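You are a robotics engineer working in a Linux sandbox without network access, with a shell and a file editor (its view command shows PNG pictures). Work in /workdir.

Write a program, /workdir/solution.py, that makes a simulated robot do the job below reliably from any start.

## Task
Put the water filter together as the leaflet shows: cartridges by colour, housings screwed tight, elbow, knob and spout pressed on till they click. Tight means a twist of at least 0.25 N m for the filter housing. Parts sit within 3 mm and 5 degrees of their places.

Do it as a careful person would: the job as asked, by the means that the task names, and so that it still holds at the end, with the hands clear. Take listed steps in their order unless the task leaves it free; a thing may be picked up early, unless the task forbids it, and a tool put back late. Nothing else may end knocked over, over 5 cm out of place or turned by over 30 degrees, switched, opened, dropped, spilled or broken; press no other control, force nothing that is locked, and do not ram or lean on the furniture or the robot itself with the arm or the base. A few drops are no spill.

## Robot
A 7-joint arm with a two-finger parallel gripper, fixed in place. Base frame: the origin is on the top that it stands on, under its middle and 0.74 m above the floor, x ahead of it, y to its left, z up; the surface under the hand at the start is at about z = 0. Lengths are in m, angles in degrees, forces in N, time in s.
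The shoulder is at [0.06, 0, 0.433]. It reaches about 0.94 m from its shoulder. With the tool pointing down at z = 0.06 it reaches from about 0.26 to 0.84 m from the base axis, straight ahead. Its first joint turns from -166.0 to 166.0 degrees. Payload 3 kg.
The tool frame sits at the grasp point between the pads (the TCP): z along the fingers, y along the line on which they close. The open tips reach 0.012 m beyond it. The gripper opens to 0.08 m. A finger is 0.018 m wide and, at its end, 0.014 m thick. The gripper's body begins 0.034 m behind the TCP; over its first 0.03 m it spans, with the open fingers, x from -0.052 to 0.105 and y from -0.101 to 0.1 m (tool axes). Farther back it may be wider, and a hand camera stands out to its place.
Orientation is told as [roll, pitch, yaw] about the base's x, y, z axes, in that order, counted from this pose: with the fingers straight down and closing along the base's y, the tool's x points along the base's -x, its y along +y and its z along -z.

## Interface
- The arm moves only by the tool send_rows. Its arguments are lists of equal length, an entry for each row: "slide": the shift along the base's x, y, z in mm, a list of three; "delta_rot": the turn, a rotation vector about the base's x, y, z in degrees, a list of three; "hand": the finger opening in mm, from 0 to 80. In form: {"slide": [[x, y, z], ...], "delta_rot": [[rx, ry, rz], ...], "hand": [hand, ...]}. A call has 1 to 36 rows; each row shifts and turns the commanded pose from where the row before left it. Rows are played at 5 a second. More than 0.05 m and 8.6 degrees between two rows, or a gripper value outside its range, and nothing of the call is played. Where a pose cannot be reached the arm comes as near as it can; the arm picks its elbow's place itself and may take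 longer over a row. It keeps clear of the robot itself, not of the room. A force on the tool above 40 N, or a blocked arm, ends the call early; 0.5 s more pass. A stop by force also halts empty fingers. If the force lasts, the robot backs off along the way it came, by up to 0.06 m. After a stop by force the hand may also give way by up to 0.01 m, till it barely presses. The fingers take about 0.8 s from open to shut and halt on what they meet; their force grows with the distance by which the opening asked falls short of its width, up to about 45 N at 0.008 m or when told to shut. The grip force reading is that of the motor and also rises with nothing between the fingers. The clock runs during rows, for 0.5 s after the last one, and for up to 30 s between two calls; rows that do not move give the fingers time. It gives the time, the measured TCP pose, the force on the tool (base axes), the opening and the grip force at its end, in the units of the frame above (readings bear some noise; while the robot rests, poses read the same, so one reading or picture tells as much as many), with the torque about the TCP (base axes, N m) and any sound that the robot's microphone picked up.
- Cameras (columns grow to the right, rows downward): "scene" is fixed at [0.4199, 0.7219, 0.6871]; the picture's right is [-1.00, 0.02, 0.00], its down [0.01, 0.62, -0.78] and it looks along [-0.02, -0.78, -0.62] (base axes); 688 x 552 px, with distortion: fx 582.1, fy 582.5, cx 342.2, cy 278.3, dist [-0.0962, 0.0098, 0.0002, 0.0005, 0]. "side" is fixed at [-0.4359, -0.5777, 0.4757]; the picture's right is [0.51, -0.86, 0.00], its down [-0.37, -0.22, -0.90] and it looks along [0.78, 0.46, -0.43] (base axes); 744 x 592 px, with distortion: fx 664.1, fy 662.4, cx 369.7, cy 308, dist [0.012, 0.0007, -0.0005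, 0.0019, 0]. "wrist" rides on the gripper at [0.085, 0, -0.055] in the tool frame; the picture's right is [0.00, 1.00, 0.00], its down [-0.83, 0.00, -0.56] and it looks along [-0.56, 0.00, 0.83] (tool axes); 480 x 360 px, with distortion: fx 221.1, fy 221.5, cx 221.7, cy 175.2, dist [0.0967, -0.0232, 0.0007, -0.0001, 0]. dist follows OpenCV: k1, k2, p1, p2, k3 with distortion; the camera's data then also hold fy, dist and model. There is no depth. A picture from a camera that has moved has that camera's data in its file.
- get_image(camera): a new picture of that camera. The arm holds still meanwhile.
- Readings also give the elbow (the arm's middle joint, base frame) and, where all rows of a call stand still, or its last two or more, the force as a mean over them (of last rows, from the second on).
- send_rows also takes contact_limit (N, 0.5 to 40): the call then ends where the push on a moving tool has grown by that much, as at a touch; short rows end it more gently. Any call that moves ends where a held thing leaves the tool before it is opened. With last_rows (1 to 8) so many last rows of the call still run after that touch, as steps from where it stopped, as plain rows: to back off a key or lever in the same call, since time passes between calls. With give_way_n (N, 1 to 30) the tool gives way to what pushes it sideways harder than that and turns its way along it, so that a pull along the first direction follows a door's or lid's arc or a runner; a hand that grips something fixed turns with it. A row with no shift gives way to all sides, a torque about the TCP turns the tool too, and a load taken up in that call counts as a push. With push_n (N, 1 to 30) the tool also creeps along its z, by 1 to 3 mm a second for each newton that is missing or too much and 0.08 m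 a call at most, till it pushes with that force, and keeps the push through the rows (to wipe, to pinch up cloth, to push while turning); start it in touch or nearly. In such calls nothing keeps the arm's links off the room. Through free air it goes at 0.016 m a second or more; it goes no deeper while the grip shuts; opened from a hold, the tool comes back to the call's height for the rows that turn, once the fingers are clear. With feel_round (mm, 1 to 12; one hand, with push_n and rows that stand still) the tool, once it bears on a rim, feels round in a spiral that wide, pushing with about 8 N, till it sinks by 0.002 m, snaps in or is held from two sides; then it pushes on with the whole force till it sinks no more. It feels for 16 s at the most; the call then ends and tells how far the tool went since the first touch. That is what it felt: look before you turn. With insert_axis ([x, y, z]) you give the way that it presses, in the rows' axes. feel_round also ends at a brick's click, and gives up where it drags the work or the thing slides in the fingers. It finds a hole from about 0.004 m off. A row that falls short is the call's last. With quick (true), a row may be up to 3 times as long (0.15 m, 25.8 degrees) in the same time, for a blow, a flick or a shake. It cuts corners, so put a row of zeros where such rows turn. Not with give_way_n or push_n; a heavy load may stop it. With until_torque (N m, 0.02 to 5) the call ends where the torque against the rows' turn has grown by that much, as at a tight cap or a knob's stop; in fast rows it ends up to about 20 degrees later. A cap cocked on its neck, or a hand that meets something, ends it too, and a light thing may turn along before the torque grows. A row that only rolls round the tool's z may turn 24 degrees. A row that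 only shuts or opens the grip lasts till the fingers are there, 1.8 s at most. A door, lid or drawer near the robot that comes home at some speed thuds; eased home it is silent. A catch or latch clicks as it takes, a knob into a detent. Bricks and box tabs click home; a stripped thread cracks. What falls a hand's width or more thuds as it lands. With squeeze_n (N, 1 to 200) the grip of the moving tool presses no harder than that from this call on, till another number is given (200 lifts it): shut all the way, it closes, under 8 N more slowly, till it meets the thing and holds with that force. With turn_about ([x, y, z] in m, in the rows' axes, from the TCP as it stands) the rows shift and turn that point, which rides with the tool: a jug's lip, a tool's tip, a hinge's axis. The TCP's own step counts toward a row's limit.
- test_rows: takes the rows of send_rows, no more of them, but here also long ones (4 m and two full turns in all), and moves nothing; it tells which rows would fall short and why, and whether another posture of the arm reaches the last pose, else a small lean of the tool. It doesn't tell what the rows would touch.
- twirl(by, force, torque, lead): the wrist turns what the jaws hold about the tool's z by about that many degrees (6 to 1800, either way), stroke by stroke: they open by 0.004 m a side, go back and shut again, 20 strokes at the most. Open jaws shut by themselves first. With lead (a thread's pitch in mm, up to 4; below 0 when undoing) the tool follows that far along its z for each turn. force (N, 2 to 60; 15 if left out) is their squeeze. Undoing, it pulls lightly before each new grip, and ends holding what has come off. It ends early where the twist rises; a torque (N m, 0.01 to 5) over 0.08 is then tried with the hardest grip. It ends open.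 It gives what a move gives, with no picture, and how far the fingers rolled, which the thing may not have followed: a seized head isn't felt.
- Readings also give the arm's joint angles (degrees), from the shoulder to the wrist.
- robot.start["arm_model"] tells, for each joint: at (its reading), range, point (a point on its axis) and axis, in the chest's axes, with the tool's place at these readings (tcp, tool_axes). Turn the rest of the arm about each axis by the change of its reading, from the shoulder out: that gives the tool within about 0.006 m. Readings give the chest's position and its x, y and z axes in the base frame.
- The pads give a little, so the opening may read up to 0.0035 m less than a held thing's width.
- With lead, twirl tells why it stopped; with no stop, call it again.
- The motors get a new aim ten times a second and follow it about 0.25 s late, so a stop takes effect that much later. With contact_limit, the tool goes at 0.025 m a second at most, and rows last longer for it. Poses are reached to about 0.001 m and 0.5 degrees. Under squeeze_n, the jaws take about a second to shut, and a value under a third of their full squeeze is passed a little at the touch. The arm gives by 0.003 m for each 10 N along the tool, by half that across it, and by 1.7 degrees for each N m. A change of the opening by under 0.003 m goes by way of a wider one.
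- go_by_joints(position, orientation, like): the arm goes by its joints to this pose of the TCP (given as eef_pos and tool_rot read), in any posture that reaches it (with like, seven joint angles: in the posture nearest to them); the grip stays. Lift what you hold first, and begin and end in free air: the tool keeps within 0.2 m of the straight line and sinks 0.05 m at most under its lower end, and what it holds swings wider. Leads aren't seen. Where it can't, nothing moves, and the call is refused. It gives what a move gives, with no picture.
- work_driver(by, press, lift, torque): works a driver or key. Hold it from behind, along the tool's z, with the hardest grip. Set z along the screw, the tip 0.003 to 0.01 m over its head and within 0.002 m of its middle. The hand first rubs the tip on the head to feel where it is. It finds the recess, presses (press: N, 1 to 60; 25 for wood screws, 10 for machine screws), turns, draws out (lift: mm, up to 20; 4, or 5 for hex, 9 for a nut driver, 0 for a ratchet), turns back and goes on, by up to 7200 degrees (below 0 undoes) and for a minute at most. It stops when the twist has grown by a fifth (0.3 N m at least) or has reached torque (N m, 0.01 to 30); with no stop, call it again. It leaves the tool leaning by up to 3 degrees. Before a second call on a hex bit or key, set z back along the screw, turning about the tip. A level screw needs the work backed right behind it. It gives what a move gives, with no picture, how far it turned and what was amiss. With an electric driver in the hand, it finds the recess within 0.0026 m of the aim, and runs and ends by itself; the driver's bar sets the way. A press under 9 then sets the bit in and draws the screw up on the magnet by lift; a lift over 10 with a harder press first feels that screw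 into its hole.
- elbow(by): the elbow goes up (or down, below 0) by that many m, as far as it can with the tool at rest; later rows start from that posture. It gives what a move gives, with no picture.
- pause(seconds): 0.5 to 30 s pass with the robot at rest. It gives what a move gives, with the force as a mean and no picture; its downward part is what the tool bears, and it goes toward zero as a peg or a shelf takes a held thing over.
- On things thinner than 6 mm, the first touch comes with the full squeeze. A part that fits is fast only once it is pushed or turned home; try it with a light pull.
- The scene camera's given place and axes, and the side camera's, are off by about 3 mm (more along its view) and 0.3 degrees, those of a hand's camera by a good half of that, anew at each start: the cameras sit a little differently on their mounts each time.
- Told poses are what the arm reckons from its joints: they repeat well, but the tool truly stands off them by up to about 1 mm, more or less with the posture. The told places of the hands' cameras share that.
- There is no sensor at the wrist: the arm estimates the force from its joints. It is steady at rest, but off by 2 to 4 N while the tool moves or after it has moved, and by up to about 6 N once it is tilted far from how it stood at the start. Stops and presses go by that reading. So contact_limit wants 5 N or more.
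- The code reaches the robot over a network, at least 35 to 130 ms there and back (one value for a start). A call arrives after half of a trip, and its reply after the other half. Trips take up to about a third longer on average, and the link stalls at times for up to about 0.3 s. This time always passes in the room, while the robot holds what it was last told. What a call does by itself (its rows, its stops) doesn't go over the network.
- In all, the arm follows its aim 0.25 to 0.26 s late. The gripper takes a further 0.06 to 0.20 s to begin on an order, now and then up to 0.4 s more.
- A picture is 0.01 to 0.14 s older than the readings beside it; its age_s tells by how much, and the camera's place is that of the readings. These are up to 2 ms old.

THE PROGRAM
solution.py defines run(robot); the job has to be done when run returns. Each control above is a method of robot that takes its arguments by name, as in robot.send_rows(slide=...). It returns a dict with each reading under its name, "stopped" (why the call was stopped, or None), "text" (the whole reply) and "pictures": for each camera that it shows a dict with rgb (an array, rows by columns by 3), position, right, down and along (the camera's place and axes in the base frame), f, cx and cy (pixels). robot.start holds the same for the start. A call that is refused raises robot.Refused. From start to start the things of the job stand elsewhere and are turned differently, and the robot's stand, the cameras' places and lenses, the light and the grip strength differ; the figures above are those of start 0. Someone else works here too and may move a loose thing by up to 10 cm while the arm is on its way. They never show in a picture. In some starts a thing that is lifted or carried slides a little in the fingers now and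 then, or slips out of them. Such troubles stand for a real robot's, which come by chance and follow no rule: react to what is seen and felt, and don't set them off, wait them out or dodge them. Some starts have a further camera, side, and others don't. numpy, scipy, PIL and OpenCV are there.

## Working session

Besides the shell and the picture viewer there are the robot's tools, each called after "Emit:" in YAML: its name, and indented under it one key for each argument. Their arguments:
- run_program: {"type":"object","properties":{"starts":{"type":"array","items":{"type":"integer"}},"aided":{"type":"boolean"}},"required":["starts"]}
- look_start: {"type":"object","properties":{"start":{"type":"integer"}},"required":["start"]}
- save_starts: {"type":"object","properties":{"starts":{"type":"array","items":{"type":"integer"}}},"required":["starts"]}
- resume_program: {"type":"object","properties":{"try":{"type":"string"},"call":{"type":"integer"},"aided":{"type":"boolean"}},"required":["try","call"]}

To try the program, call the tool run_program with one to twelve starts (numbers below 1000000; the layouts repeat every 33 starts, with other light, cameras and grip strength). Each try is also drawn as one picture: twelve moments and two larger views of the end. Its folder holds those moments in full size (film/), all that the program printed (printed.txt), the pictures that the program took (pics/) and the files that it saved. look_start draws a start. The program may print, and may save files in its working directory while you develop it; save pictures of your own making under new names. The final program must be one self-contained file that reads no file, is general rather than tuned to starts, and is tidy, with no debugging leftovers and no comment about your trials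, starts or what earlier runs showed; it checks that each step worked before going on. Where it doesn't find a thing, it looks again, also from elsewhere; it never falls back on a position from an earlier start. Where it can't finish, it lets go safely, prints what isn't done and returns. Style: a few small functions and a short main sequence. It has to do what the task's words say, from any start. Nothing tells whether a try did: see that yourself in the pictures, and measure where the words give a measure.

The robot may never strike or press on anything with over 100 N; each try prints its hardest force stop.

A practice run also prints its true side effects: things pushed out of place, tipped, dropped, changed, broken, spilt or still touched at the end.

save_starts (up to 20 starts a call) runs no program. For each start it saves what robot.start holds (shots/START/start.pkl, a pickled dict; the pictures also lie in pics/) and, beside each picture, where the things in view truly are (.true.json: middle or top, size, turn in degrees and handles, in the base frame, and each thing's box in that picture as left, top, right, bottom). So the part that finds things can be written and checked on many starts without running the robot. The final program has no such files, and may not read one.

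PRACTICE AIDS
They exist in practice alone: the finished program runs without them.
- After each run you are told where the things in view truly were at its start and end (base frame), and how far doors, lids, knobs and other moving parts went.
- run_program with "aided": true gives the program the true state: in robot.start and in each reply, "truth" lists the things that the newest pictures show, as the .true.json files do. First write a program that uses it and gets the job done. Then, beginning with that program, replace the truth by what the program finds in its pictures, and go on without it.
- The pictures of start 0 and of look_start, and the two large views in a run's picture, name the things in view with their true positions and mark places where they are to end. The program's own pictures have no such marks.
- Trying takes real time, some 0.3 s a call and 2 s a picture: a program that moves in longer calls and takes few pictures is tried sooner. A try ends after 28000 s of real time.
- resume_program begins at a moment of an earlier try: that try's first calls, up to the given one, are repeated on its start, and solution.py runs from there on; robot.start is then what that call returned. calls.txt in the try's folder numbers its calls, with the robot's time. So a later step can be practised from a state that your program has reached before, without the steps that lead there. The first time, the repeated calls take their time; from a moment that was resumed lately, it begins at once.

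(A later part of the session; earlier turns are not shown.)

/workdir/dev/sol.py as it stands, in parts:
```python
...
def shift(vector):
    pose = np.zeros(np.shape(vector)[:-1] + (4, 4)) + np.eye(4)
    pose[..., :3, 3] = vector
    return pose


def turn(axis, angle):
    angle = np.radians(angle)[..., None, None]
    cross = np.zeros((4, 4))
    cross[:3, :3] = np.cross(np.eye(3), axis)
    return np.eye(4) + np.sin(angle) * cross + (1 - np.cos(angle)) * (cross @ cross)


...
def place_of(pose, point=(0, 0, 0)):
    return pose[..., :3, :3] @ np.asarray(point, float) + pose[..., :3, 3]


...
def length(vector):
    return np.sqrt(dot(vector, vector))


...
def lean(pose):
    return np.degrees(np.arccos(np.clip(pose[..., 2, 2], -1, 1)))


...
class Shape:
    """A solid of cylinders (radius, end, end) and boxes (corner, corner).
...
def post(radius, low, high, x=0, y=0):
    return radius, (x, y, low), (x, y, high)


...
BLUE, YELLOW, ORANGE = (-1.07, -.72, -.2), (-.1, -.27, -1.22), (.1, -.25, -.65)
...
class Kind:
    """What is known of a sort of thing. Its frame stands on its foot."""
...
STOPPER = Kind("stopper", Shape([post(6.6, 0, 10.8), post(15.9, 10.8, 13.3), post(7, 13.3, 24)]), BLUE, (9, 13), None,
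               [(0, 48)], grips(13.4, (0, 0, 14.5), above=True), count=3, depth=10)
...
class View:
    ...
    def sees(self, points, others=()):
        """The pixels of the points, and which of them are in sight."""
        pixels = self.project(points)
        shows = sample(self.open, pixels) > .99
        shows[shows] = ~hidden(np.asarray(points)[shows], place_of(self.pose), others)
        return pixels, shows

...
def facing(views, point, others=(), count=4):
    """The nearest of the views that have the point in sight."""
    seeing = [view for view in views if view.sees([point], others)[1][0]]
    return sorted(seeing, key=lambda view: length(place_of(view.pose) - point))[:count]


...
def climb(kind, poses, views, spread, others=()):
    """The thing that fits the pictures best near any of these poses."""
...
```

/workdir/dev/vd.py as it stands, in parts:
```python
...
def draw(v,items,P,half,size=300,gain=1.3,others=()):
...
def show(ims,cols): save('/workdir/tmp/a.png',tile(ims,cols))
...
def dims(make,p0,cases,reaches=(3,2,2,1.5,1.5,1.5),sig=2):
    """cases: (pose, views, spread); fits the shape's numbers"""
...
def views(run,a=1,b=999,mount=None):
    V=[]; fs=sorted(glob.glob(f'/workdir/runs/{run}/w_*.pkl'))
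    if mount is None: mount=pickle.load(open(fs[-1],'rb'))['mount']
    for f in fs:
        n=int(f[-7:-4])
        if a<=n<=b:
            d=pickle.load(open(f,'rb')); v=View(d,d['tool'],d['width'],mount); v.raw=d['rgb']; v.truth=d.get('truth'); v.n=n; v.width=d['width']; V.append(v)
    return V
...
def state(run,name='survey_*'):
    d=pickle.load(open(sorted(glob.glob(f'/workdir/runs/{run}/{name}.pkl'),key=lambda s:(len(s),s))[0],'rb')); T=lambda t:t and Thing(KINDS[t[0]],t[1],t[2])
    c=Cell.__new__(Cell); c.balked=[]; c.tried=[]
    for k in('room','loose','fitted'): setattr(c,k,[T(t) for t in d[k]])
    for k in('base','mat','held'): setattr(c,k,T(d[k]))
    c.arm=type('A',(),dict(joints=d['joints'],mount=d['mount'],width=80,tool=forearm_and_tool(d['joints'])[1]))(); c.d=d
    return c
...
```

```bash
cd /workdir/dev; cat q17.py; grep -n "stopper" ../runs/025_start104/log.txt | cut -c1-190 | head -50; cat ../runs/025_start104/printed.txt | head -20
```

```text
from vd import *
ims=[]
def row(run,a,b,P,n=6):
    V=views(run,a,b); return [draw(v,[],P,24,260,1.8) for v in facing(V,np.array(P,float),count=n)]+[np.zeros((260,260,3),np.uint8)]*max(0,n-len(facing(V,np.array(P,float),count=n)))
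ims+=row('025_start104',101,125,(22.5,563,12))
ims+=row('025_start104',104,112,(368.5,272.5,12))
ims+=row('025_start109',186,196,(412,-458,12))
ims+=row('025_start111',160,190,(269,286,47))
show(ims,6)
81: 114.5 >> scrutinise  <stopper 421.9 212.8 0.0 lean 0.0 yaw 7.8 L0.64> -> <stopper 422.1 213.0 0.0 lean 0.0 yaw 10.7 L0.64>  (2s)
86: 120.6 >> scrutinise  <stopper 368.1 272.6 0.0 lean 0.0 yaw -12.9 L0.63> -> <stopper 367.7 272.8 -0.0 lean 0.0 yaw -10.8 L0.65>  (2s)
94: 133.6 >> scrutinise  <stopper 283.3 -131.8 0.0 lean 0.0 yaw -14.9 L0.56> -> <knob 282.7 -131.8 0.0 lean 0.0 yaw 7.8 L0.70>  (2s)
103: 146.6 >> scrutinise  <stopper 116.9 405.9 0.0 lean 0.0 yaw 14.0 L0.54> -> <stopper 117.3 405.7 0.0 lean 0.0 yaw -14.9 L0.60>  (2s)
115: 146.6       <stopper 422.1 213.0 0.0 lean 0.0 yaw 10.7 L0.64>
116: 146.6       <stopper 367.7 272.8 -0.0 lean 0.0 yaw -10.8 L0.65>
118: 146.6       <stopper 117.3 405.7 0.0 lean 0.0 yaw -14.9 L0.60>
233: 265.3    TRUE lter base 245 375 32 sing seal 250 463 34 e stopper 118 405 12 cartridge 374 447 48 e stopper 369 272 12
293: 317.0    TRUE lter base 245 375 32 sing seal 250 462 34 e stopper 118 405 12 sing seal 259 377 34 cartridge 374 447 48 e stopper 369 272 12
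372: 388.3    TRUE lter base 246 374 32 sing seal 251 461 34 e stopper 118 405 12 sing seal 259 375 34 cartridge 374 447 48 e stopper 369 272 12 sing seal 269 290 34
422: 428.7    TRUE lter base 246 374 32 sing seal 251 461 34 cartridge 251 461 96 e stopper 118 405 12 sing seal 259 375 34 cartridge 374 447 48 e stopper 369 272 12 sing seal 269 290 34
472: 471.4    TRUE lter base 246 374 32 sing seal 251 461 34 cartridge 251 461 96 e stopper 118 405 12 sing seal 259 375 34 cartridge 260 376 96 e stopper 369 272 12 sing seal 269 290 34
523: 515.4    TRUE lter base 246 374 32 sing seal 251 461 34 cartridge 251 461 96 e stopper 118 405 12 sing seal 259 375 34 cartridge 260 376 96 e stopper 369 272 12 sing seal 269 290 34 car
524: 515.4 >> plan_grip  <stopper 117.3 405.7 0.0 lean 0.0 yaw -14.9 L0.60>  -> -0.0 -0.0 26.8 lean 0.0 yaw 30.0 13.40 83.2 22.9 -0.7 151.0 2.5 6.1 65.0 (2s)
525: 515.4 >> choose  stopper -86.0 14.0 133.5 lean 0.0 yaw 0.0  -> <stopper 117.3 405.7 0.0 lean 0.0 yaw -14.9 L0.60> (2s)
533: 527.2 >> scrutinise  <stopper 117.3 405.7 0.0 lean 0.0 yaw -14.9 L0.60> -> <stopper 116.8 405.5 -1.4 lean 2.0 yaw 55.1 L0.62>  (2s)
534: 527.2 >> is_seated  <stopper 116.8 405.5 -1.4 lean 2.0 yaw 55.1 L0.60> -86.0 14.0 133.5 lean 0.0 yaw 0.0 -> False (0s)
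535: 527.2 >> plan_grip  <stopper 116.8 405.5 -1.4 lean 2.0 yaw 55.1 L0.60>  -> -0.1 0.2 27.6 lean 5.0 yaw -60.0 13.40 92.4 23.3 -7.8 151.1 1.1 5.7 89.0 (2s)
548: 550.0 >> pick  <stopper 116.9 405.7 -1.3 lean 1.9 yaw 55.1 L0.60> -0.1 0.2 27.6 lean 5.0 yaw -60.0 13.40 92.4 23.3 -7.8 151.1 1.1 5.7 89.0  ->  (1s)
567: 576.2 >> scrutinise  <stopper 22.3 563.7 0.0 lean 0.0 yaw -11.7 L0.59> -> <stopper 22.4 563.3 0.0 lean 0.0 yaw -8.9 L0.61>  (1s)
573: 576.2       <stopper 422.1 213.0 0.0 lean 0.0 yaw 10.7 L0.64>
574: 576.2       <stopper 367.7 272.8 -0.0 lean 0.0 yaw -10.8 L0.65>
578: 576.2       <stopper 22.4 563.3 0.0 lean 0.0 yaw -8.9 L0.61>
579: 576.2 >> find_again  <stopper 163.7 490.3 0.0 lean 7.4 yaw -205.6 L0.00> ->  (3s)
580: 576.2 >> plan_grip  <stopper 367.7 272.8 -0.0 lean 0.0 yaw -10.8 L0.65>  -> 0.5 0.6 28.8 lean 15.0 yaw 50.0 13.40 45.0 26.6 -3.2 137.0 4.1 31.4 -1.0 (2s)
581: 576.2 >> choose  stopper -86.0 14.0 133.5 lean 0.0 yaw 0.0  -> <stopper 367.7 272.8 -0.0 lean 0.0 yaw -10.8 L0.65> (2s)
589: 588.8 >> scrutinise  <stopper 367.7 272.8 -0.0 lean 0.0 yaw -10.8 L0.65> -> <stopper 368.6 272.2 0.0 lean 0.0 yaw 10.3 L0.65>  (2s)
590: 588.8 >> is_seated  <stopper 368.6 272.2 0.0 lean 0.0 yaw 10.3 L0.65> -86.0 14.0 133.5 lean 0.0 yaw 0.0 -> False (0s)
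591: 588.8 >> plan_grip  <stopper 368.6 272.2 0.0 lean 0.0 yaw 10.3 L0.65>  -> 0.7 0.4 28.8 lean 15.0 yaw 30.0 13.40 43.9 26.6 -2.3 137.0 2.6 31.4 -1.0 (2s)
603: 607.6 >> pick  <stopper 368.2 272.6 -0.3 lean 0.0 yaw 10.4 L0.65> 0.7 0.4 28.8 lean 15.0 yaw 30.0 13.40 43.9 26.6 -2.3 137.0 2.6 31.4 -1.0  ->  (1s)
623: 619.8 >> set_in  -86.0 14.0 133.5 lean 0.0 yaw 0.0 -> <stopper 249.2 461.8 132.4 lean 0.2 yaw 45.9 L0.00> (1s)
631: 626.7 >> scrutinise  <stopper 249.2 461.8 132.4 lean 0.2 yaw 45.9 L0.00> -> <stopper 249.1 461.8 132.9 lean 0.2 yaw 41.7 L0.68>  (1s)
632: 626.7 >> is_seated  <stopper 249.1 461.8 132.9 lean 0.2 yaw 41.7 L0.00> -86.0 14.0 133.5 lean 0.0 yaw 0.0 -> True (0s)
633: 626.7 >> fit  stopper -86.0 14.0 133.5 lean 0.0 yaw 0.0 ->  (7s)
634: 626.7    TRUE lter base 246 374 32 sing seal 251 461 34 cartridge 250 461 96 sing seal 259 375 34 cartridge 260 376 96 e stopper 250 461 146 sing seal 269 290 34 cartridge 269 290 96
635: 626.7 >> plan_grip  <stopper 422.1 213.0 0.0 lean 0.0 yaw 10.7 L0.64>  -> -0.2 0.1 27.6 lean 5.0 yaw -30.0 13.40 43.9 24.0 -10.1 151.7 1.1 1.8 53.0 (1s)
636: 626.7 >> choose  stopper 0.0 14.0 133.5 lean 0.0 yaw 0.0  -> <stopper 422.1 213.0 0.0 lean 0.0 yaw 10.7 L0.64> (1s)
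642: 635.5 >> scrutinise  <stopper 422.1 213.0 0.0 lean 0.0 yaw 10.7 L0.64> -> <stopper 421.9 212.8 0.0 lean 0.0 yaw -6.1 L0.64>  (2s)
643: 635.5 >> is_seated  <stopper 421.9 212.8 0.0 lean 0.0 yaw -6.1 L0.64> 0.0 14.0 133.5 lean 0.0 yaw 0.0 -> False (0s)
644: 635.5 >> plan_grip  <stopper 421.9 212.8 0.0 lean 0.0 yaw -6.1 L0.64>  -> -0.2 -0.1 27.6 lean 5.0 yaw 20.0 13.40 35.8 23.7 -3.9 152.9 1.5 -1.3 17.0 (1s)
654: 648.0 >> pick  <stopper 421.9 212.9 -0.2 lean 0.1 yaw -6.1 L0.64> -0.2 -0.1 27.6 lean 5.0 yaw 20.0 13.40 35.8 23.7 -3.9 152.9 1.5 -1.3 17.0  ->  (1s)
675: 664.4 >> set_in  0.0 14.0 133.5 lean 0.0 yaw 0.0 -> <stopper 259.7 376.1 134.0 lean 0.4 yaw -143.8 L0.00> (1s)
683: 670.6 >> scrutinise  <stopper 259.7 376.1 134.0 lean 0.4 yaw -143.8 L0.00> -> <stopper 258.9 375.5 134.0 lean 0.4 yaw -148.3 L0.69>  (1s)
684: 670.6 >> is_seated  <stopper 258.9 375.5 134.0 lean 0.4 yaw -148.3 L0.00> 0.0 14.0 133.5 lean 0.0 yaw 0.0 -> True (0s)
685: 670.6 >> fit  stopper 0.0 14.0 133.5 lean 0.0 yaw 0.0 ->  (6s)
686: 670.6    TRUE lter base 246 374 32 sing seal 251 461 34 cartridge 250 461 96 sing seal 259 375 34 cartridge 259 375 96 e stopper 250 461 146 sing seal 269 290 34 cartridge 269 290 96 e 
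687: 670.6 >> choose  stopper 86.0 14.0 133.5 lean 0.0 yaw 0.0  -> <stopper 22.4 563.3 0.0 lean 0.0 yaw -8.9 L0.61> (0s)
693: 678.0 >> scrutinise  <stopper 22.4 563.3 0.0 lean 0.0 yaw -8.9 L0.61> -> <stopper 22.2 563.4 0.0 lean 0.0 yaw -3.3 L0.61>  (2s)
694: 678.0 >> is_seated  <stopper 22.2 563.4 0.0 lean 0.0 yaw -3.3 L0.61> 86.0 14.0 133.5 lean 0.0 yaw 0.0 -> False (0s)
695: 678.0 >> plan_grip  <stopper 22.2 563.4 0.0 lean 0.0 yaw -3.3 L0.61>  -> 0.1 0.2 27.6 lean 5.0 yaw 70.0 13.40 92.9 37.3 0.3 116.6 4.0 30.6 23.0 (1s)
Attempt 1: the arm was stopped: the held thing left the tool; the commanded pose is now the measured one.
The filter is put together.
```

View /workdir/start0/pics/000_scene.png

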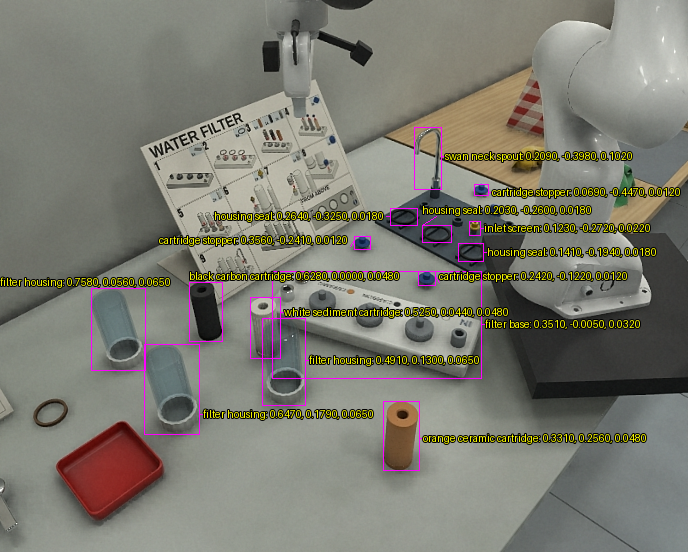

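```bash
cd /workdir/dev; cat > q18.py <<'E'
from vd import *
def make(rp,a,b,rf,rc,h): return Shape([post(rp,0,a),post(rf,a,b),post(rc,b,h)])
p0=dict(rp=6.6,a=10.8,b=13.3,rf=15.9,rc=7,h=24)
cases=[]
def near(run,P,dist=200,a=1,b=999,n=8):
    V=[v for v in views(run,a,b) if v.width>15 and v.sees([P])[1][0] and length(place_of(v.pose)-P)<dist]
    return V[:n]
import glob
for run in ['025_start104','025_start102','025_start108','025_start128','025_start131','025_start132','025_start122']:
    c=state(run)
    for t in c.loose:
        if t.kind is STOPPER:
            V=[v for v in views(run,c.d['n'],999) if v.sees([t.middle])[1][0] and length(place_of(v.pose)-t.middle)<230 and v.truth and any('stopper' in x['name'] and length(np.array(x['centre'])*1000-t.middle)<4 for x in v.truth)]
            if len(V)>2: cases.append((t.pose,V[-5:],(1,1,.4,0,0,0)))
print(len(cases),[len(c[1]) for c in cases])
p,poses=dims(make,p0,cases)
S=make(**p)
show([draw(v,[(S,poses[k])],place_of(poses[k],12*Z),22,260,1.8) for k in range(4) for v in (cases[k][1]*2)[:5]],5)
E
python3 q18.py
```

```text
20 [5, 5, 5, 5, 5, 3, 5, 5, 4, 5, 4, 5, 4, 5, 5, 5, 4, 5, 4, 5]
{'rp': 6.6, 'a': 13.1, 'b': 12.8, 'rf': 16.0, 'rc': 6.7, 'h': 23.3} res 0.37 8144
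```

View /workdir/tmp/a.png

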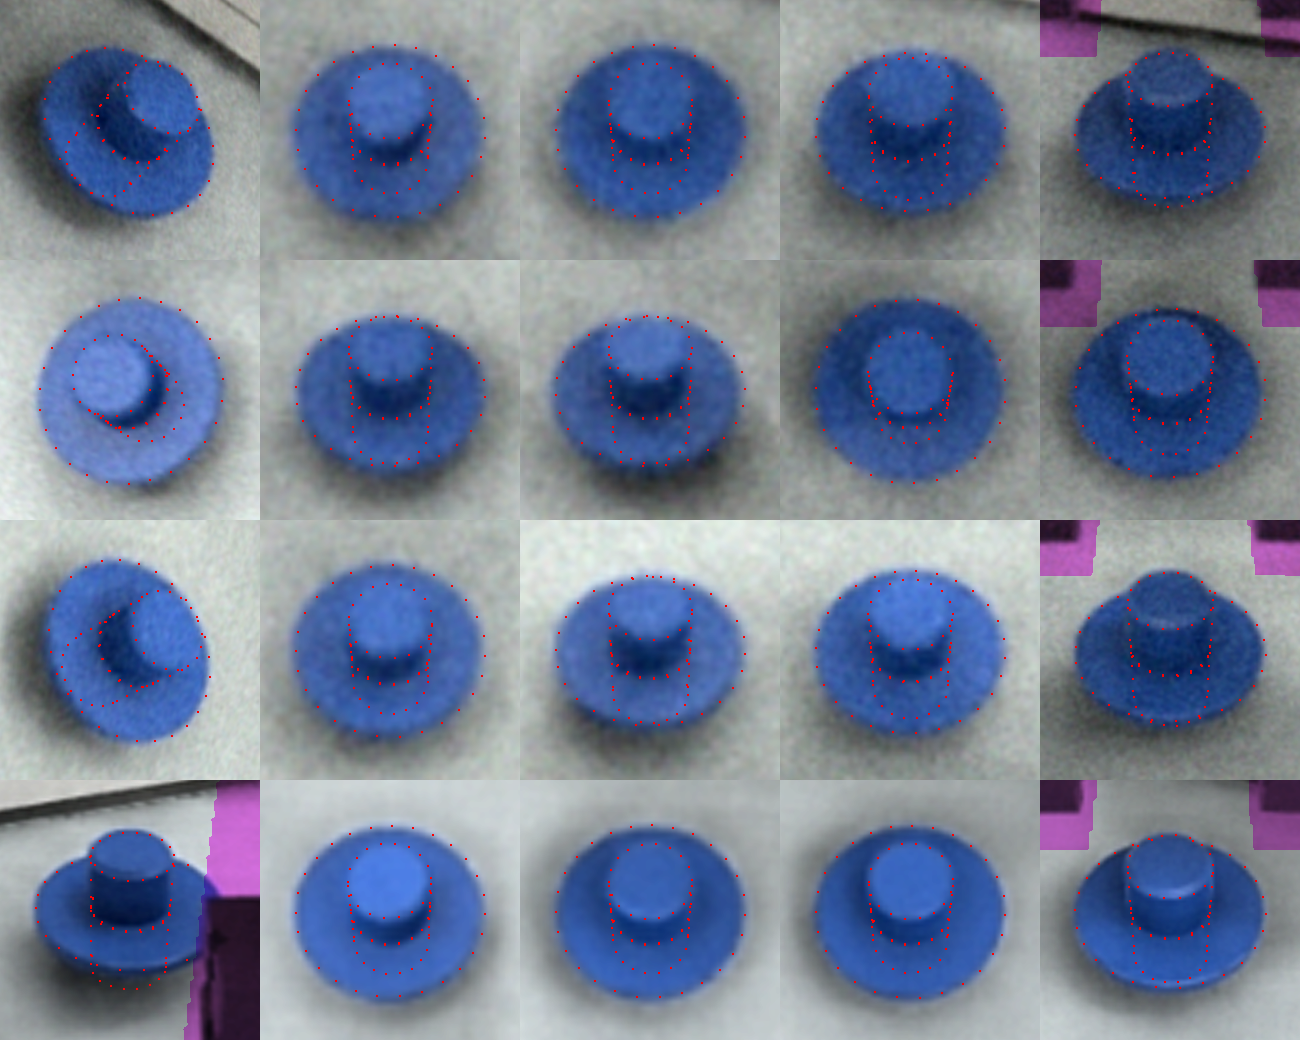

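```bash
cd /workdir/dev; python3 q17.py; python3 - <<'E'
from vd import *
for run,a,b in (('025_start104',101,135),('025_start109',184,200),('025_start111',160,190)):
    for v in views(run,a,b):
        for x in v.truth or ():
            if 'stopper' in x['name'] and x.get('tilt',0)>5: print(run,v.n,{k:x[k] for k in x if k not in('box',)})
E
grep -n "w 1[23]\.[0-9]" ../runs/025_start104/log.txt | grep -v go_b | awk '{print $(NF-1),$NF, $1,$2,$3}' | head -60
```

```text
025_start104 101 {'name': 'cartridge stopper', 'centre': [0.023, 0.563, 0.012], 'size': [0.032, 0.032, 0.024], 'yaw': -71.0, 'tilt': 180, 'foot_top_z': [0.0, 0.024]}
025_start104 102 {'name': 'cartridge stopper', 'centre': [0.023, 0.563, 0.012], 'size': [0.032, 0.032, 0.024], 'yaw': -71.0, 'tilt': 180, 'foot_top_z': [0.0, 0.024]}
025_start104 103 {'name': 'cartridge stopper', 'centre': [0.023, 0.563, 0.012], 'size': [0.032, 0.032, 0.024], 'yaw': -71.0, 'tilt': 180, 'foot_top_z': [0.0, 0.024]}
025_start104 104 {'name': 'cartridge stopper', 'centre': [0.023, 0.563, 0.012], 'size': [0.032, 0.032, 0.024], 'yaw': -71.0, 'tilt': 180, 'foot_top_z': [0.0, 0.024]}
025_start104 105 {'name': 'cartridge stopper', 'centre': [0.023, 0.563, 0.012], 'size': [0.032, 0.032, 0.024], 'yaw': -71.0, 'tilt': 180, 'foot_top_z': [0.0, 0.024]}
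025_start104 106 {'name': 'cartridge stopper', 'centre': [0.023, 0.563, 0.012], 'size': [0.032, 0.032, 0.024], 'yaw': -71.0, 'tilt': 180, 'foot_top_z': [0.0, 0.024]}
025_start104 107 {'name': 'cartridge stopper', 'centre': [0.023, 0.563, 0.012], 'size': [0.032, 0.032, 0.024], 'yaw': -71.0, 'tilt': 180, 'foot_top_z': [0.0, 0.024]}
025_start104 108 {'name': 'cartridge stopper', 'centre': [0.023, 0.563, 0.012], 'size': [0.032, 0.032, 0.024], 'yaw': -71.0, 'tilt': 180, 'foot_top_z': [0.0, 0.024]}
025_start104 109 {'name': 'cartridge stopper', 'centre': [0.023, 0.563, 0.012], 'size': [0.032, 0.032, 0.024], 'yaw': -71.0, 'tilt': 180, 'foot_top_z': [0.0, 0.024]}
025_start104 110 {'name': 'cartridge stopper', 'centre': [0.023, 0.563, 0.012], 'size': [0.032, 0.032, 0.024], 'yaw': -71.0, 'tilt': 180, 'foot_top_z': [0.0, 0.024]}
025_start104 111 {'name': 'cartridge stopper', 'centre': [0.023, 0.563, 0.012], 'size': [0.032, 0.032, 0.024], 'yaw': -71.0, 'tilt': 180, 'foot_top_z': [0.0, 0.024]}
025_start104 112 {'name': 'cartridge stopper', 'centre': [0.023, 0.563, 0.012], 'size': [0.032, 0.032, 0.024], 'yaw': -71.0, 'tilt': 180, 'foot_top_z': [0.0, 0.024]}
025_start104 113 {'name': 'cartridge stopper', 'centre': [0.023, 0.563, 0.012], 'size': [0.032, 0.032, 0.024], 'yaw': -71.0, 'tilt': 180, 'foot_top_z': [0.0, 0.024]}
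025_start104 114 {'name': 'cartridge stopper', 'centre': [0.023, 0.563, 0.012], 'size': [0.032, 0.032, 0.024], 'yaw': -71.0, 'tilt': 180, 'foot_top_z': [0.0, 0.024]}
025_start104 115 {'name': 'cartridge stopper', 'centre': [0.023, 0.563, 0.012], 'size': [0.032, 0.032, 0.024], 'yaw': -71.0, 'tilt': 180, 'foot_top_z': [0.0, 0.024]}
025_start104 116 {'name': 'cartridge stopper', 'centre': [0.023, 0.563, 0.012], 'size': [0.032, 0.032, 0.024], 'yaw': -71.0, 'tilt': 180, 'foot_top_z': [0.0, 0.024]}
025_start104 117 {'name': 'cartridge stopper', 'centre': [0.023, 0.563, 0.012], 'size': [0.032, 0.032, 0.024], 'yaw': -71.0, 'tilt': 180, 'foot_top_z': [0.0, 0.024]}
025_start104 118 {'name': 'cartridge stopper', 'centre': [0.023, 0.563, 0.012], 'size': [0.032, 0.032, 0.024], 'yaw': -71.0, 'tilt': 180, 'foot_top_z': [0.0, 0.024]}
025_start104 119 {'name': 'cartridge stopper', 'centre': [0.023, 0.563, 0.012], 'size': [0.032, 0.032, 0.024], 'yaw': -71.0, 'tilt': 180, 'foot_top_z': [0.0, 0.024]}
025_start104 120 {'name': 'cartridge stopper', 'centre': [0.023, 0.563, 0.012], 'size': [0.032, 0.032, 0.024], 'yaw': -71.0, 'tilt': 180, 'foot_top_z': [0.0, 0.024]}
025_start104 121 {'name': 'cartridge stopper', 'centre': [0.023, 0.563, 0.012], 'size': [0.032, 0.032, 0.024], 'yaw': -71.0, 'tilt': 180, 'foot_top_z': [0.0, 0.024]}
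025_start104 122 {'name': 'cartridge stopper', 'centre': [0.023, 0.563, 0.012], 'size': [0.032, 0.032, 0.024], 'yaw': -71.0, 'tilt': 180, 'foot_top_z': [0.0, 0.024]}
025_start104 123 {'name': 'cartridge stopper', 'centre': [0.023, 0.563, 0.012], 'size': [0.032, 0.032, 0.024], 'yaw': -71.0, 'tilt': 180, 'foot_top_z': [0.0, 0.024]}
025_start104 124 {'name': 'cartridge stopper', 'centre': [0.023, 0.563, 0.012], 'size': [0.032, 0.032, 0.024], 'yaw': -71.0, 'tilt': 180, 'foot_top_z': [0.0, 0.024]}
025_start104 125 {'name': 'cartridge stopper', 'centre': [0.023, 0.563, 0.012], 'size': [0.032, 0.032, 0.024], 'yaw': -71.0, 'tilt': 180, 'foot_top_z': [0.0, 0.024]}
025_start104 126 {'name': 'cartridge stopper', 'centre': [0.273, 0.295, 0.237], 'size': [0.032, 0.032, 0.024], 'yaw': -81.0, 'tilt': 180, 'foot_top_z': [0.225, 0.249]}
025_start104 127 {'name': 'cartridge stopper', 'centre': [0.269, 0.29, 0.169], 'size': [0.032, 0.032, 0.024], 'yaw': -81.0, 'tilt': 180, 'foot_top_z': [0.157, 0.181]}
025_start104 128 {'name': 'cartridge stopper', 'centre': [0.269, 0.291, 0.145], 'size': [0.032, 0.032, 0.024], 'yaw': -81.0, 'tilt': 180, 'foot_top_z': [0.133, 0.157]}
025_start104 129 {'name': 'cartridge stopper', 'centre': [0.269, 0.291, 0.145], 'size': [0.032, 0.032, 0.024], 'yaw': -81.0, 'tilt': 180, 'foot_top_z': [0.133, 0.157]}
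025_start104 130 {'name': 'cartridge stopper', 'centre': [0.269, 0.291, 0.145], 'size': [0.032, 0.032, 0.024], 'yaw': -81.0, 'tilt': 180, 'foot_top_z': [0.133, 0.157]}
025_start104 131 {'name': 'cartridge stopper', 'centre': [0.269, 0.291, 0.145], 'size': [0.032, 0.032, 0.024], 'yaw': -81.0, 'tilt': 180, 'foot_top_z': [0.133, 0.157]}
025_start104 132 {'name': 'cartridge stopper', 'centre': [0.269, 0.291, 0.145], 'size': [0.032, 0.032, 0.024], 'yaw': -81.0, 'tilt': 180, 'foot_top_z': [0.133, 0.157]}
025_start104 133 {'name': 'cartridge stopper', 'centre': [0.269, 0.291, 0.145], 'size': [0.032, 0.032, 0.024], 'yaw': -81.0, 'tilt': 180, 'foot_top_z': [0.133, 0.157]}
025_start104 134 {'name': 'cartridge stopper', 'centre': [0.269, 0.291, 0.145], 'size': [0.032, 0.032, 0.024], 'yaw': -81.0, 'tilt': 180, 'foot_top_z': [0.133, 0.157]}
025_start104 135 {'name': 'cartridge stopper', 'centre': [0.269, 0.291, 0.145], 'size': [0.032, 0.032, 0.024], 'yaw': -81.0, 'tilt': 180, 'foot_top_z': [0.133, 0.157]}
025_start109 186 {'name': 'cartridge stopper', 'centre': [0.412, -0.458, 0.012], 'size': [0.032, 0.032, 0.024], 'yaw': -11.0, 'tilt': 42, 'foot_top_z': [-0.012, 0.036]}
025_start109 187 {'name': 'cartridge stopper', 'centre': [0.412, -0.458, 0.012], 'size': [0.032, 0.032, 0.024], 'yaw': -11.0, 'tilt': 42, 'foot_top_z': [-0.012, 0.036]}
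025_start109 188 {'name': 'cartridge stopper', 'centre': [0.412, -0.458, 0.012], 'size': [0.032, 0.032, 0.024], 'yaw': -11.0, 'tilt': 42, 'foot_top_z': [-0.012, 0.036]}
025_start109 189 {'name': 'cartridge stopper', 'centre': [0.412, -0.458, 0.012], 'size': [0.032, 0.032, 0.024], 'yaw': -11.0, 'tilt': 42, 'foot_top_z': [-0.012, 0.036]}
025_start109 190 {'name': 'cartridge stopper', 'centre': [0.412, -0.458, 0.012], 'size': [0.032, 0.032, 0.024], 'yaw': -11.0, 'tilt': 42, 'foot_top_z': [-0.012, 0.036]}
025_start109 191 {'name': 'cartridge stopper', 'centre': [0.412, -0.458, 0.012], 'size': [0.032, 0.032, 0.024], 'yaw': -11.0, 'tilt': 42, 'foot_top_z': [-0.012, 0.036]}
025_start109 192 {'name': 'cartridge stopper', 'centre': [0.412, -0.458, 0.012], 'size': [0.032, 0.032, 0.024], 'yaw': -11.0, 'tilt': 42, 'foot_top_z': [-0.012, 0.036]}
025_start109 193 {'name': 'cartridge stopper', 'centre': [0.412, -0.458, 0.012], 'size': [0.032, 0.032, 0.024], 'yaw': -11.0, 'tilt': 42, 'foot_top_z': [-0.012, 0.036]}
025_start109 194 {'name': 'cartridge stopper', 'centre': [0.412, -0.458, 0.012], 'size': [0.032, 0.032, 0.024], 'yaw': -11.0, 'tilt': 42, 'foot_top_z': [-0.012, 0.036]}
025_start111 160 {'name': 'cartridge stopper', 'centre': [0.269, 0.286, 0.047], 'size': [0.032, 0.032, 0.024], 'yaw': 25.0, 'tilt': 115, 'foot_top_z': [0.022, 0.072]}
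025_start111 161 {'name': 'cartridge stopper', 'centre': [0.269, 0.286, 0.047], 'size': [0.032, 0.032, 0.024], 'yaw': 25.0, 'tilt': 115, 'foot_top_z': [0.022, 0.072]}
025_start111 162 {'name': 'cartridge stopper', 'centre': [0.269, 0.286, 0.047], 'size': [0.032, 0.032, 0.024], 'yaw': 25.0, 'tilt': 115, 'foot_top_z': [0.022, 0.072]}
025_start111 163 {'name': 'cartridge stopper', 'centre': [0.269, 0.286, 0.047], 'size': [0.032, 0.032, 0.024], 'yaw': 25.0, 'tilt': 115, 'foot_top_z': [0.022, 0.072]}
025_start111 164 {'name': 'cartridge stopper', 'centre': [0.269, 0.286, 0.047], 'size': [0.032, 0.032, 0.024], 'yaw': 25.0, 'tilt': 115, 'foot_top_z': [0.022, 0.072]}
025_start111 165 {'name': 'cartridge stopper', 'centre': [0.269, 0.286, 0.047], 'size': [0.032, 0.032, 0.024], 'yaw': 25.0, 'tilt': 115, 'foot_top_z': [0.022, 0.072]}
025_start111 166 {'name': 'cartridge stopper', 'centre': [0.269, 0.286, 0.047], 'size': [0.032, 0.032, 0.024], 'yaw': 25.0, 'tilt': 115, 'foot_top_z': [0.022, 0.072]}
025_start111 167 {'name': 'cartridge stopper', 'centre': [0.269, 0.286, 0.047], 'size': [0.032, 0.032, 0.024], 'yaw': 25.0, 'tilt': 115, 'foot_top_z': [0.022, 0.072]}
025_start111 168 {'name': 'cartridge stopper', 'centre': [0.269, 0.286, 0.047], 'size': [0.032, 0.032, 0.024], 'yaw': 25.0, 'tilt': 115, 'foot_top_z': [0.022, 0.072]}
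025_start111 169 {'name': 'cartridge stopper', 'centre': [0.269, 0.286, 0.047], 'size': [0.032, 0.032, 0.024], 'yaw': 25.0, 'tilt': 115, 'foot_top_z': [0.022, 0.072]}
025_start111 170 {'name': 'cartridge stopper', 'centre': [0.269, 0.286, 0.047], 'size': [0.032, 0.032, 0.024], 'yaw': 25.0, 'tilt': 115, 'foot_top_z': [0.022, 0.072]}
025_start111 171 {'name': 'cartridge stopper', 'centre': [0.269, 0.286, 0.047], 'size': [0.032, 0.032, 0.024], 'yaw': 25.0, 'tilt': 115, 'foot_top_z': [0.022, 0.072]}
025_start111 172 {'name': 'cartridge stopper', 'centre': [0.269, 0.286, 0.047], 'size': [0.032, 0.032, 0.024], 'yaw': 25.0, 'tilt': 115, 'foot_top_z': [0.022, 0.072]}
025_start111 173 {'name': 'cartridge stopper', 'centre': [0.269, 0.286, 0.047], 'size': [0.032, 0.032, 0.024], 'yaw': 25.0, 'tilt': 115, 'foot_top_z': [0.022, 0.072]}
025_start111 174 {'name': 'cartridge stopper', 'centre': [0.269, 0.286, 0.047], 'size': [0.032, 0.032, 0.024], 'yaw': 25.0, 'tilt': 115, 'foot_top_z': [0.022, 0.072]}
025_start111 175 {'name': 'cartridge stopper', 'centre': [0.269, 0.286, 0.047], 'size': [0.032, 0.032, 0.024], 'yaw': 25.0, 'tilt': 115, 'foot_top_z': [0.022, 0.072]}
025_start111 176 {'name': 'cartridge stopper', 'centre': [0.269, 0.286, 0.047], 'size': [0.032, 0.032, 0.024], 'yaw': 25.0, 'tilt': 115, 'foot_top_z': [0.022, 0.072]}
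025_start111 177 {'name': 'cartridge stopper', 'centre': [0.269, 0.286, 0.047], 'size': [0.032, 0.032, 0.024], 'yaw': 25.0, 'tilt': 115, 'foot_top_z': [0.022, 0.072]}
025_start111 178 {'name': 'cartridge stopper', 'centre': [0.269, 0.286, 0.047], 'size': [0.032, 0.032, 0.024], 'yaw': 25.0, 'tilt': 115, 'foot_top_z': [0.022, 0.072]}
025_start111 179 {'name': 'cartridge stopper', 'centre': [0.269, 0.286, 0.047], 'size': [0.032, 0.032, 0.024], 'yaw': 25.0, 'tilt': 115, 'foot_top_z': [0.022, 0.072]}
025_start111 180 {'name': 'cartridge stopper', 'centre': [0.269, 0.286, 0.047], 'size': [0.032, 0.032, 0.024], 'yaw': 25.0, 'tilt': 115, 'foot_top_z': [0.022, 0.072]}
025_start111 181 {'name': 'cartridge stopper', 'centre': [0.269, 0.286, 0.047], 'size': [0.032, 0.032, 0.024], 'yaw': 25.0, 'tilt': 115, 'foot_top_z': [0.022, 0.072]}
025_start111 182 {'name': 'cartridge stopper', 'centre': [0.269, 0.286, 0.047], 'size': [0.032, 0.032, 0.024], 'yaw': 25.0, 'tilt': 115, 'foot_top_z': [0.022, 0.072]}
025_start111 183 {'name': 'cartridge stopper', 'centre': [0.269, 0.286, 0.047], 'size': [0.032, 0.032, 0.024], 'yaw': 25.0, 'tilt': 115, 'foot_top_z': [0.022, 0.072]}
025_start111 184 {'name': 'cartridge stopper', 'centre': [0.269, 0.286, 0.047], 'size': [0.032, 0.032, 0.024], 'yaw': 25.0, 'tilt': 115, 'foot_top_z': [0.022, 0.072]}
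025_start111 185 {'name': 'cartridge stopper', 'centre': [0.269, 0.286, 0.047], 'size': [0.032, 0.032, 0.024], 'yaw': 25.0, 'tilt': 115, 'foot_top_z': [0.022, 0.072]}
025_start111 186 {'name': 'cartridge stopper', 'centre': [0.269, 0.286, 0.047], 'size': [0.032, 0.032, 0.024], 'yaw': 25.0, 'tilt': 115, 'foot_top_z': [0.022, 0.072]}
025_start111 187 {'name': 'cartridge stopper', 'centre': [0.269, 0.286, 0.047], 'size': [0.032, 0.032, 0.024], 'yaw': 25.0, 'tilt': 115, 'foot_top_z': [0.022, 0.072]}
025_start111 188 {'name': 'cartridge stopper', 'centre': [0.269, 0.286, 0.047], 'size': [0.032, 0.032, 0.024], 'yaw': 25.0, 'tilt': 115, 'foot_top_z': [0.022, 0.072]}
025_start111 189 {'name': 'cartridge stopper', 'centre': [0.269, 0.286, 0.047], 'size': [0.032, 0.032, 0.024], 'yaw': 25.0, 'tilt': 115, 'foot_top_z': [0.022, 0.072]}
025_start111 190 {'name': 'cartridge stopper', 'centre': [0.269, 0.286, 0.047], 'size': [0.032, 0.032, 0.024], 'yaw': 25.0, 'tilt': 115, 'foot_top_z': [0.022, 0.072]}
w 12.9 545: 547.4 #365
w 12.9 546: 548.2 #366
w 12.9 547: 550.0 #367
w 12.9 600: 605.0 #400
w 12.9 601: 605.8 #401
w 12.9 602: 607.6 #402
w 12.9 611: 612.5 #407
w 12.9 617: 613.5 #409
w 12.9 618: 614.7 #410
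w 12.9 619: 616.7 #411
w 12.9 651: 645.2 #431
w 12.9 652: 646.2 #432
w 12.9 653: 648.0 #433
w 12.9 663: 657.2 #439
w 12.9 669: 658.2 #441
w 12.9 670: 659.2 #442
w 12.9 671: 661.4 #443
w 12.0 704: 692.9 #465
w 12.0 705: 693.6 #466
w 12.0 706: 695.4 #467
w 12.0 715: 700.8 #472
w 12.0 721: 701.8 #474
w 12.0 722: 702.8 #475
w 12.0 723: 704.7 #476
```

View /workdir/tmp/a.png

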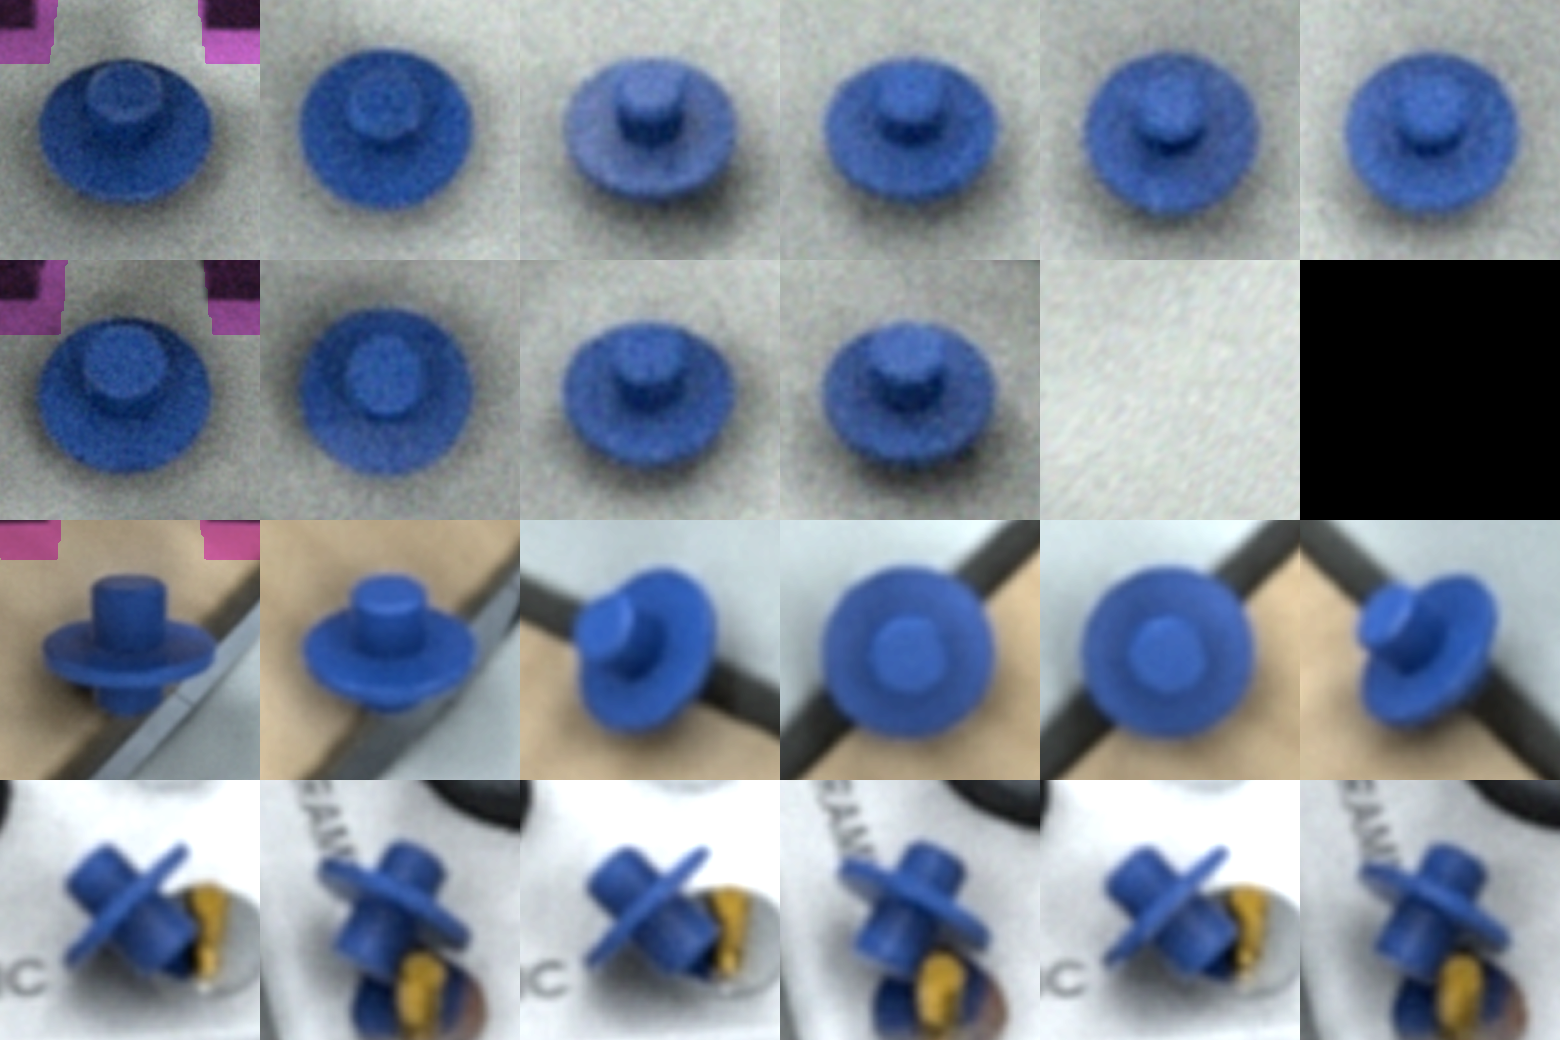

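```bash
cd /workdir/dev; cat > q18.py <<'E'
from vd import *
def make(rp,a,b,rf,rc,h,l): return Shape([post(rp,l,a),post(rf,a,b),post(rc,b,h)])
p0=dict(rp=6.4,a=10,b=12.5,rf=16,rc=6.9,h=24,l=0)
K=Kind('s',make(**p0),BLUE,(9,13))
cases=[]
def case(run,a,b,P,tip,n=8):
    V=facing([v for v in views(run,a,b)],np.array(P,float),count=n)
    poses=shift(P)@turn(Z,np.arange(0,360,5))@turn(Y,tip)@shift(-12*Z)
    t=climb(K,poses,V,(1,1,1,3,3,3) if tip%180 else (1,1,.2,0,0,0)); print(run,tip,lean(t.pose),t.middle,t.likeness)
    cases.append((t.pose,V,(1,1,1,2,2,2) if tip%180 else (1,1,.2,0,0,0)))
case('025_start109',186,194,(412,-458,12),42)
case('025_start111',160,190,(269,286,47),115,6)
case('025_start104',101,125,(22.5,563,12),180)
case('025_start104',101,110,(368.5,272.5,12),0)
case('025_start104',101,116,(422,213,12),0)
p,poses=dims(make,p0,cases)
S=make(**p)
show([draw(v,[(S,poses[k])],place_of(poses[k],12*Z),22,260,1.8) for k in range(4) for v in (cases[k][1]*2)[:5]],5)
E
python3 q18.py; for r in ../runs/02[35]*; do echo -n "$(basename $r): "; grep -B3 ">> pick  <stopper" $r/log.txt | grep -o "w 1[0-9]\.[0-9]" | uniq -c | awk '{printf "%s(%s) ",$3,$1}'; echo -n " knob "; grep -B3 ">> pick  <knob" $r/log.txt | grep -o "w [0-9]*\.[0-9]" | uniq | tr '\n' ' '; echo -n " screen "; grep -B3 ">> pick  <screen" $r/log.txt | grep -o "w [0-9]*\.[0-9]" | uniq | tr '\n' ' '; echo; done
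```

```text
025_start109 42 39.00564681107099 [ 411.32 -458.38   11.95] 0.5877087410806808
025_start111 115 114.82365844260733 [268.97 286.49  46.05] 0.29895155762375747
025_start104 180 180.0 [ 22.09 563.53  11.53] 0.6638495907496008
025_start104 0 0.0 [367.87 272.96  11.94] 0.4539668395267497
025_start104 0 0.0 [422.16 213.03  11.61] 0.6756004456615747
{'rp': 6.2, 'a': 11.6, 'b': 11.6, 'rf': 16.0, 'rc': 6.5, 'h': 23.2, 'l': 0.6} res 0.41 2966
023_start101: 12.6(3) 10.0(1) 12.9(3) 12.6(3)  knob w 27.0 w 0.7  screen w 11.7 w 80.0 
023_start102:  knob  screen 
023_start108:  knob  screen 
023_start109: 12.9(3) 12.5(4) 12.2(2)  knob  screen 
023_start110: 12.5(9) 15.1(1)  knob w 27.0 w 5.0 w 26.6  screen w 11.8 w 7.1 
023_start113: 12.6(9)  knob w 27.0 w 31.5 w 71.8 w 0.0 w 31.5 w 0.0 w 27.0 w 26.7  screen w 11.7 
023_start115: 13.3(6) 12.6(3)  knob w 27.3 w 90.0  screen w 11.9 w 37.3 
023_start120: 12.9(3) 12.2(3) 12.9(6)  knob  screen 
023_start124: 12.6(3) 13.0(5) 12.6(3)  knob  screen 
023_start126: 12.9(9)  knob w 27.1  screen w 11.6 w 11.9 w 80.0 
023_start128: 12.6(3) 12.9(6)  knob w 26.9  screen w 11.8 
023_start131: 12.6(3) 12.9(6)  knob  screen 
025_start102: 12.9(3) 12.6(3) 12.3(3)  knob w 26.9  screen w 11.8 w 80.0 
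025_start104: 12.9(6) 10.4(1) 12.9(3) 12.0(3)  knob w 27.0 w 2.3  screen w 11.7 w 9.0 
025_start108: 12.6(3) 13.1(3) 12.8(3)  knob w 27.1  screen w 11.8 w 12.6 
025_start109: 12.9(3) 10.6(1) 12.5(6) 12.2(2) 12.5(3)  knob w 27.0 w 3.9  screen w 11.4 w 70.0 
025_start111: 12.9(3) 12.5(3) 12.9(3)  knob w 26.4  screen w 11.6 
025_start119: 12.5(3) 12.7(6)  knob w 27.0 w 6.6  screen w 11.7 
025_start120: 12.9(3) 12.8(3) 12.6(3)  knob w 26.9 w 3.7  screen w 11.7 w 11.6 
025_start122: 12.7(3) 12.5(3) 12.7(5) 12.5(1)  knob w 26.9 w 3.4  screen w 11.8 w 8.7 
025_start128: 12.6(3) 12.9(3) 12.6(3)  knob w 26.9 w 9.4  screen w 11.8 w 1.0 
025_start129: 12.6(3) 12.9(3) 13.2(3)  knob w 27.3 w 70.0  screen w 11.7 w 6.4 w 20.0 
025_start131: 12.9(3) 12.6(3) 12.9(3)  knob w 26.9  screen w 11.9 w 7.4 
025_start132: 12.5(6) 12.9(3)  knob w 27.0 w 13.2  screen w 11.4 w 5.0 w 70.0 
```

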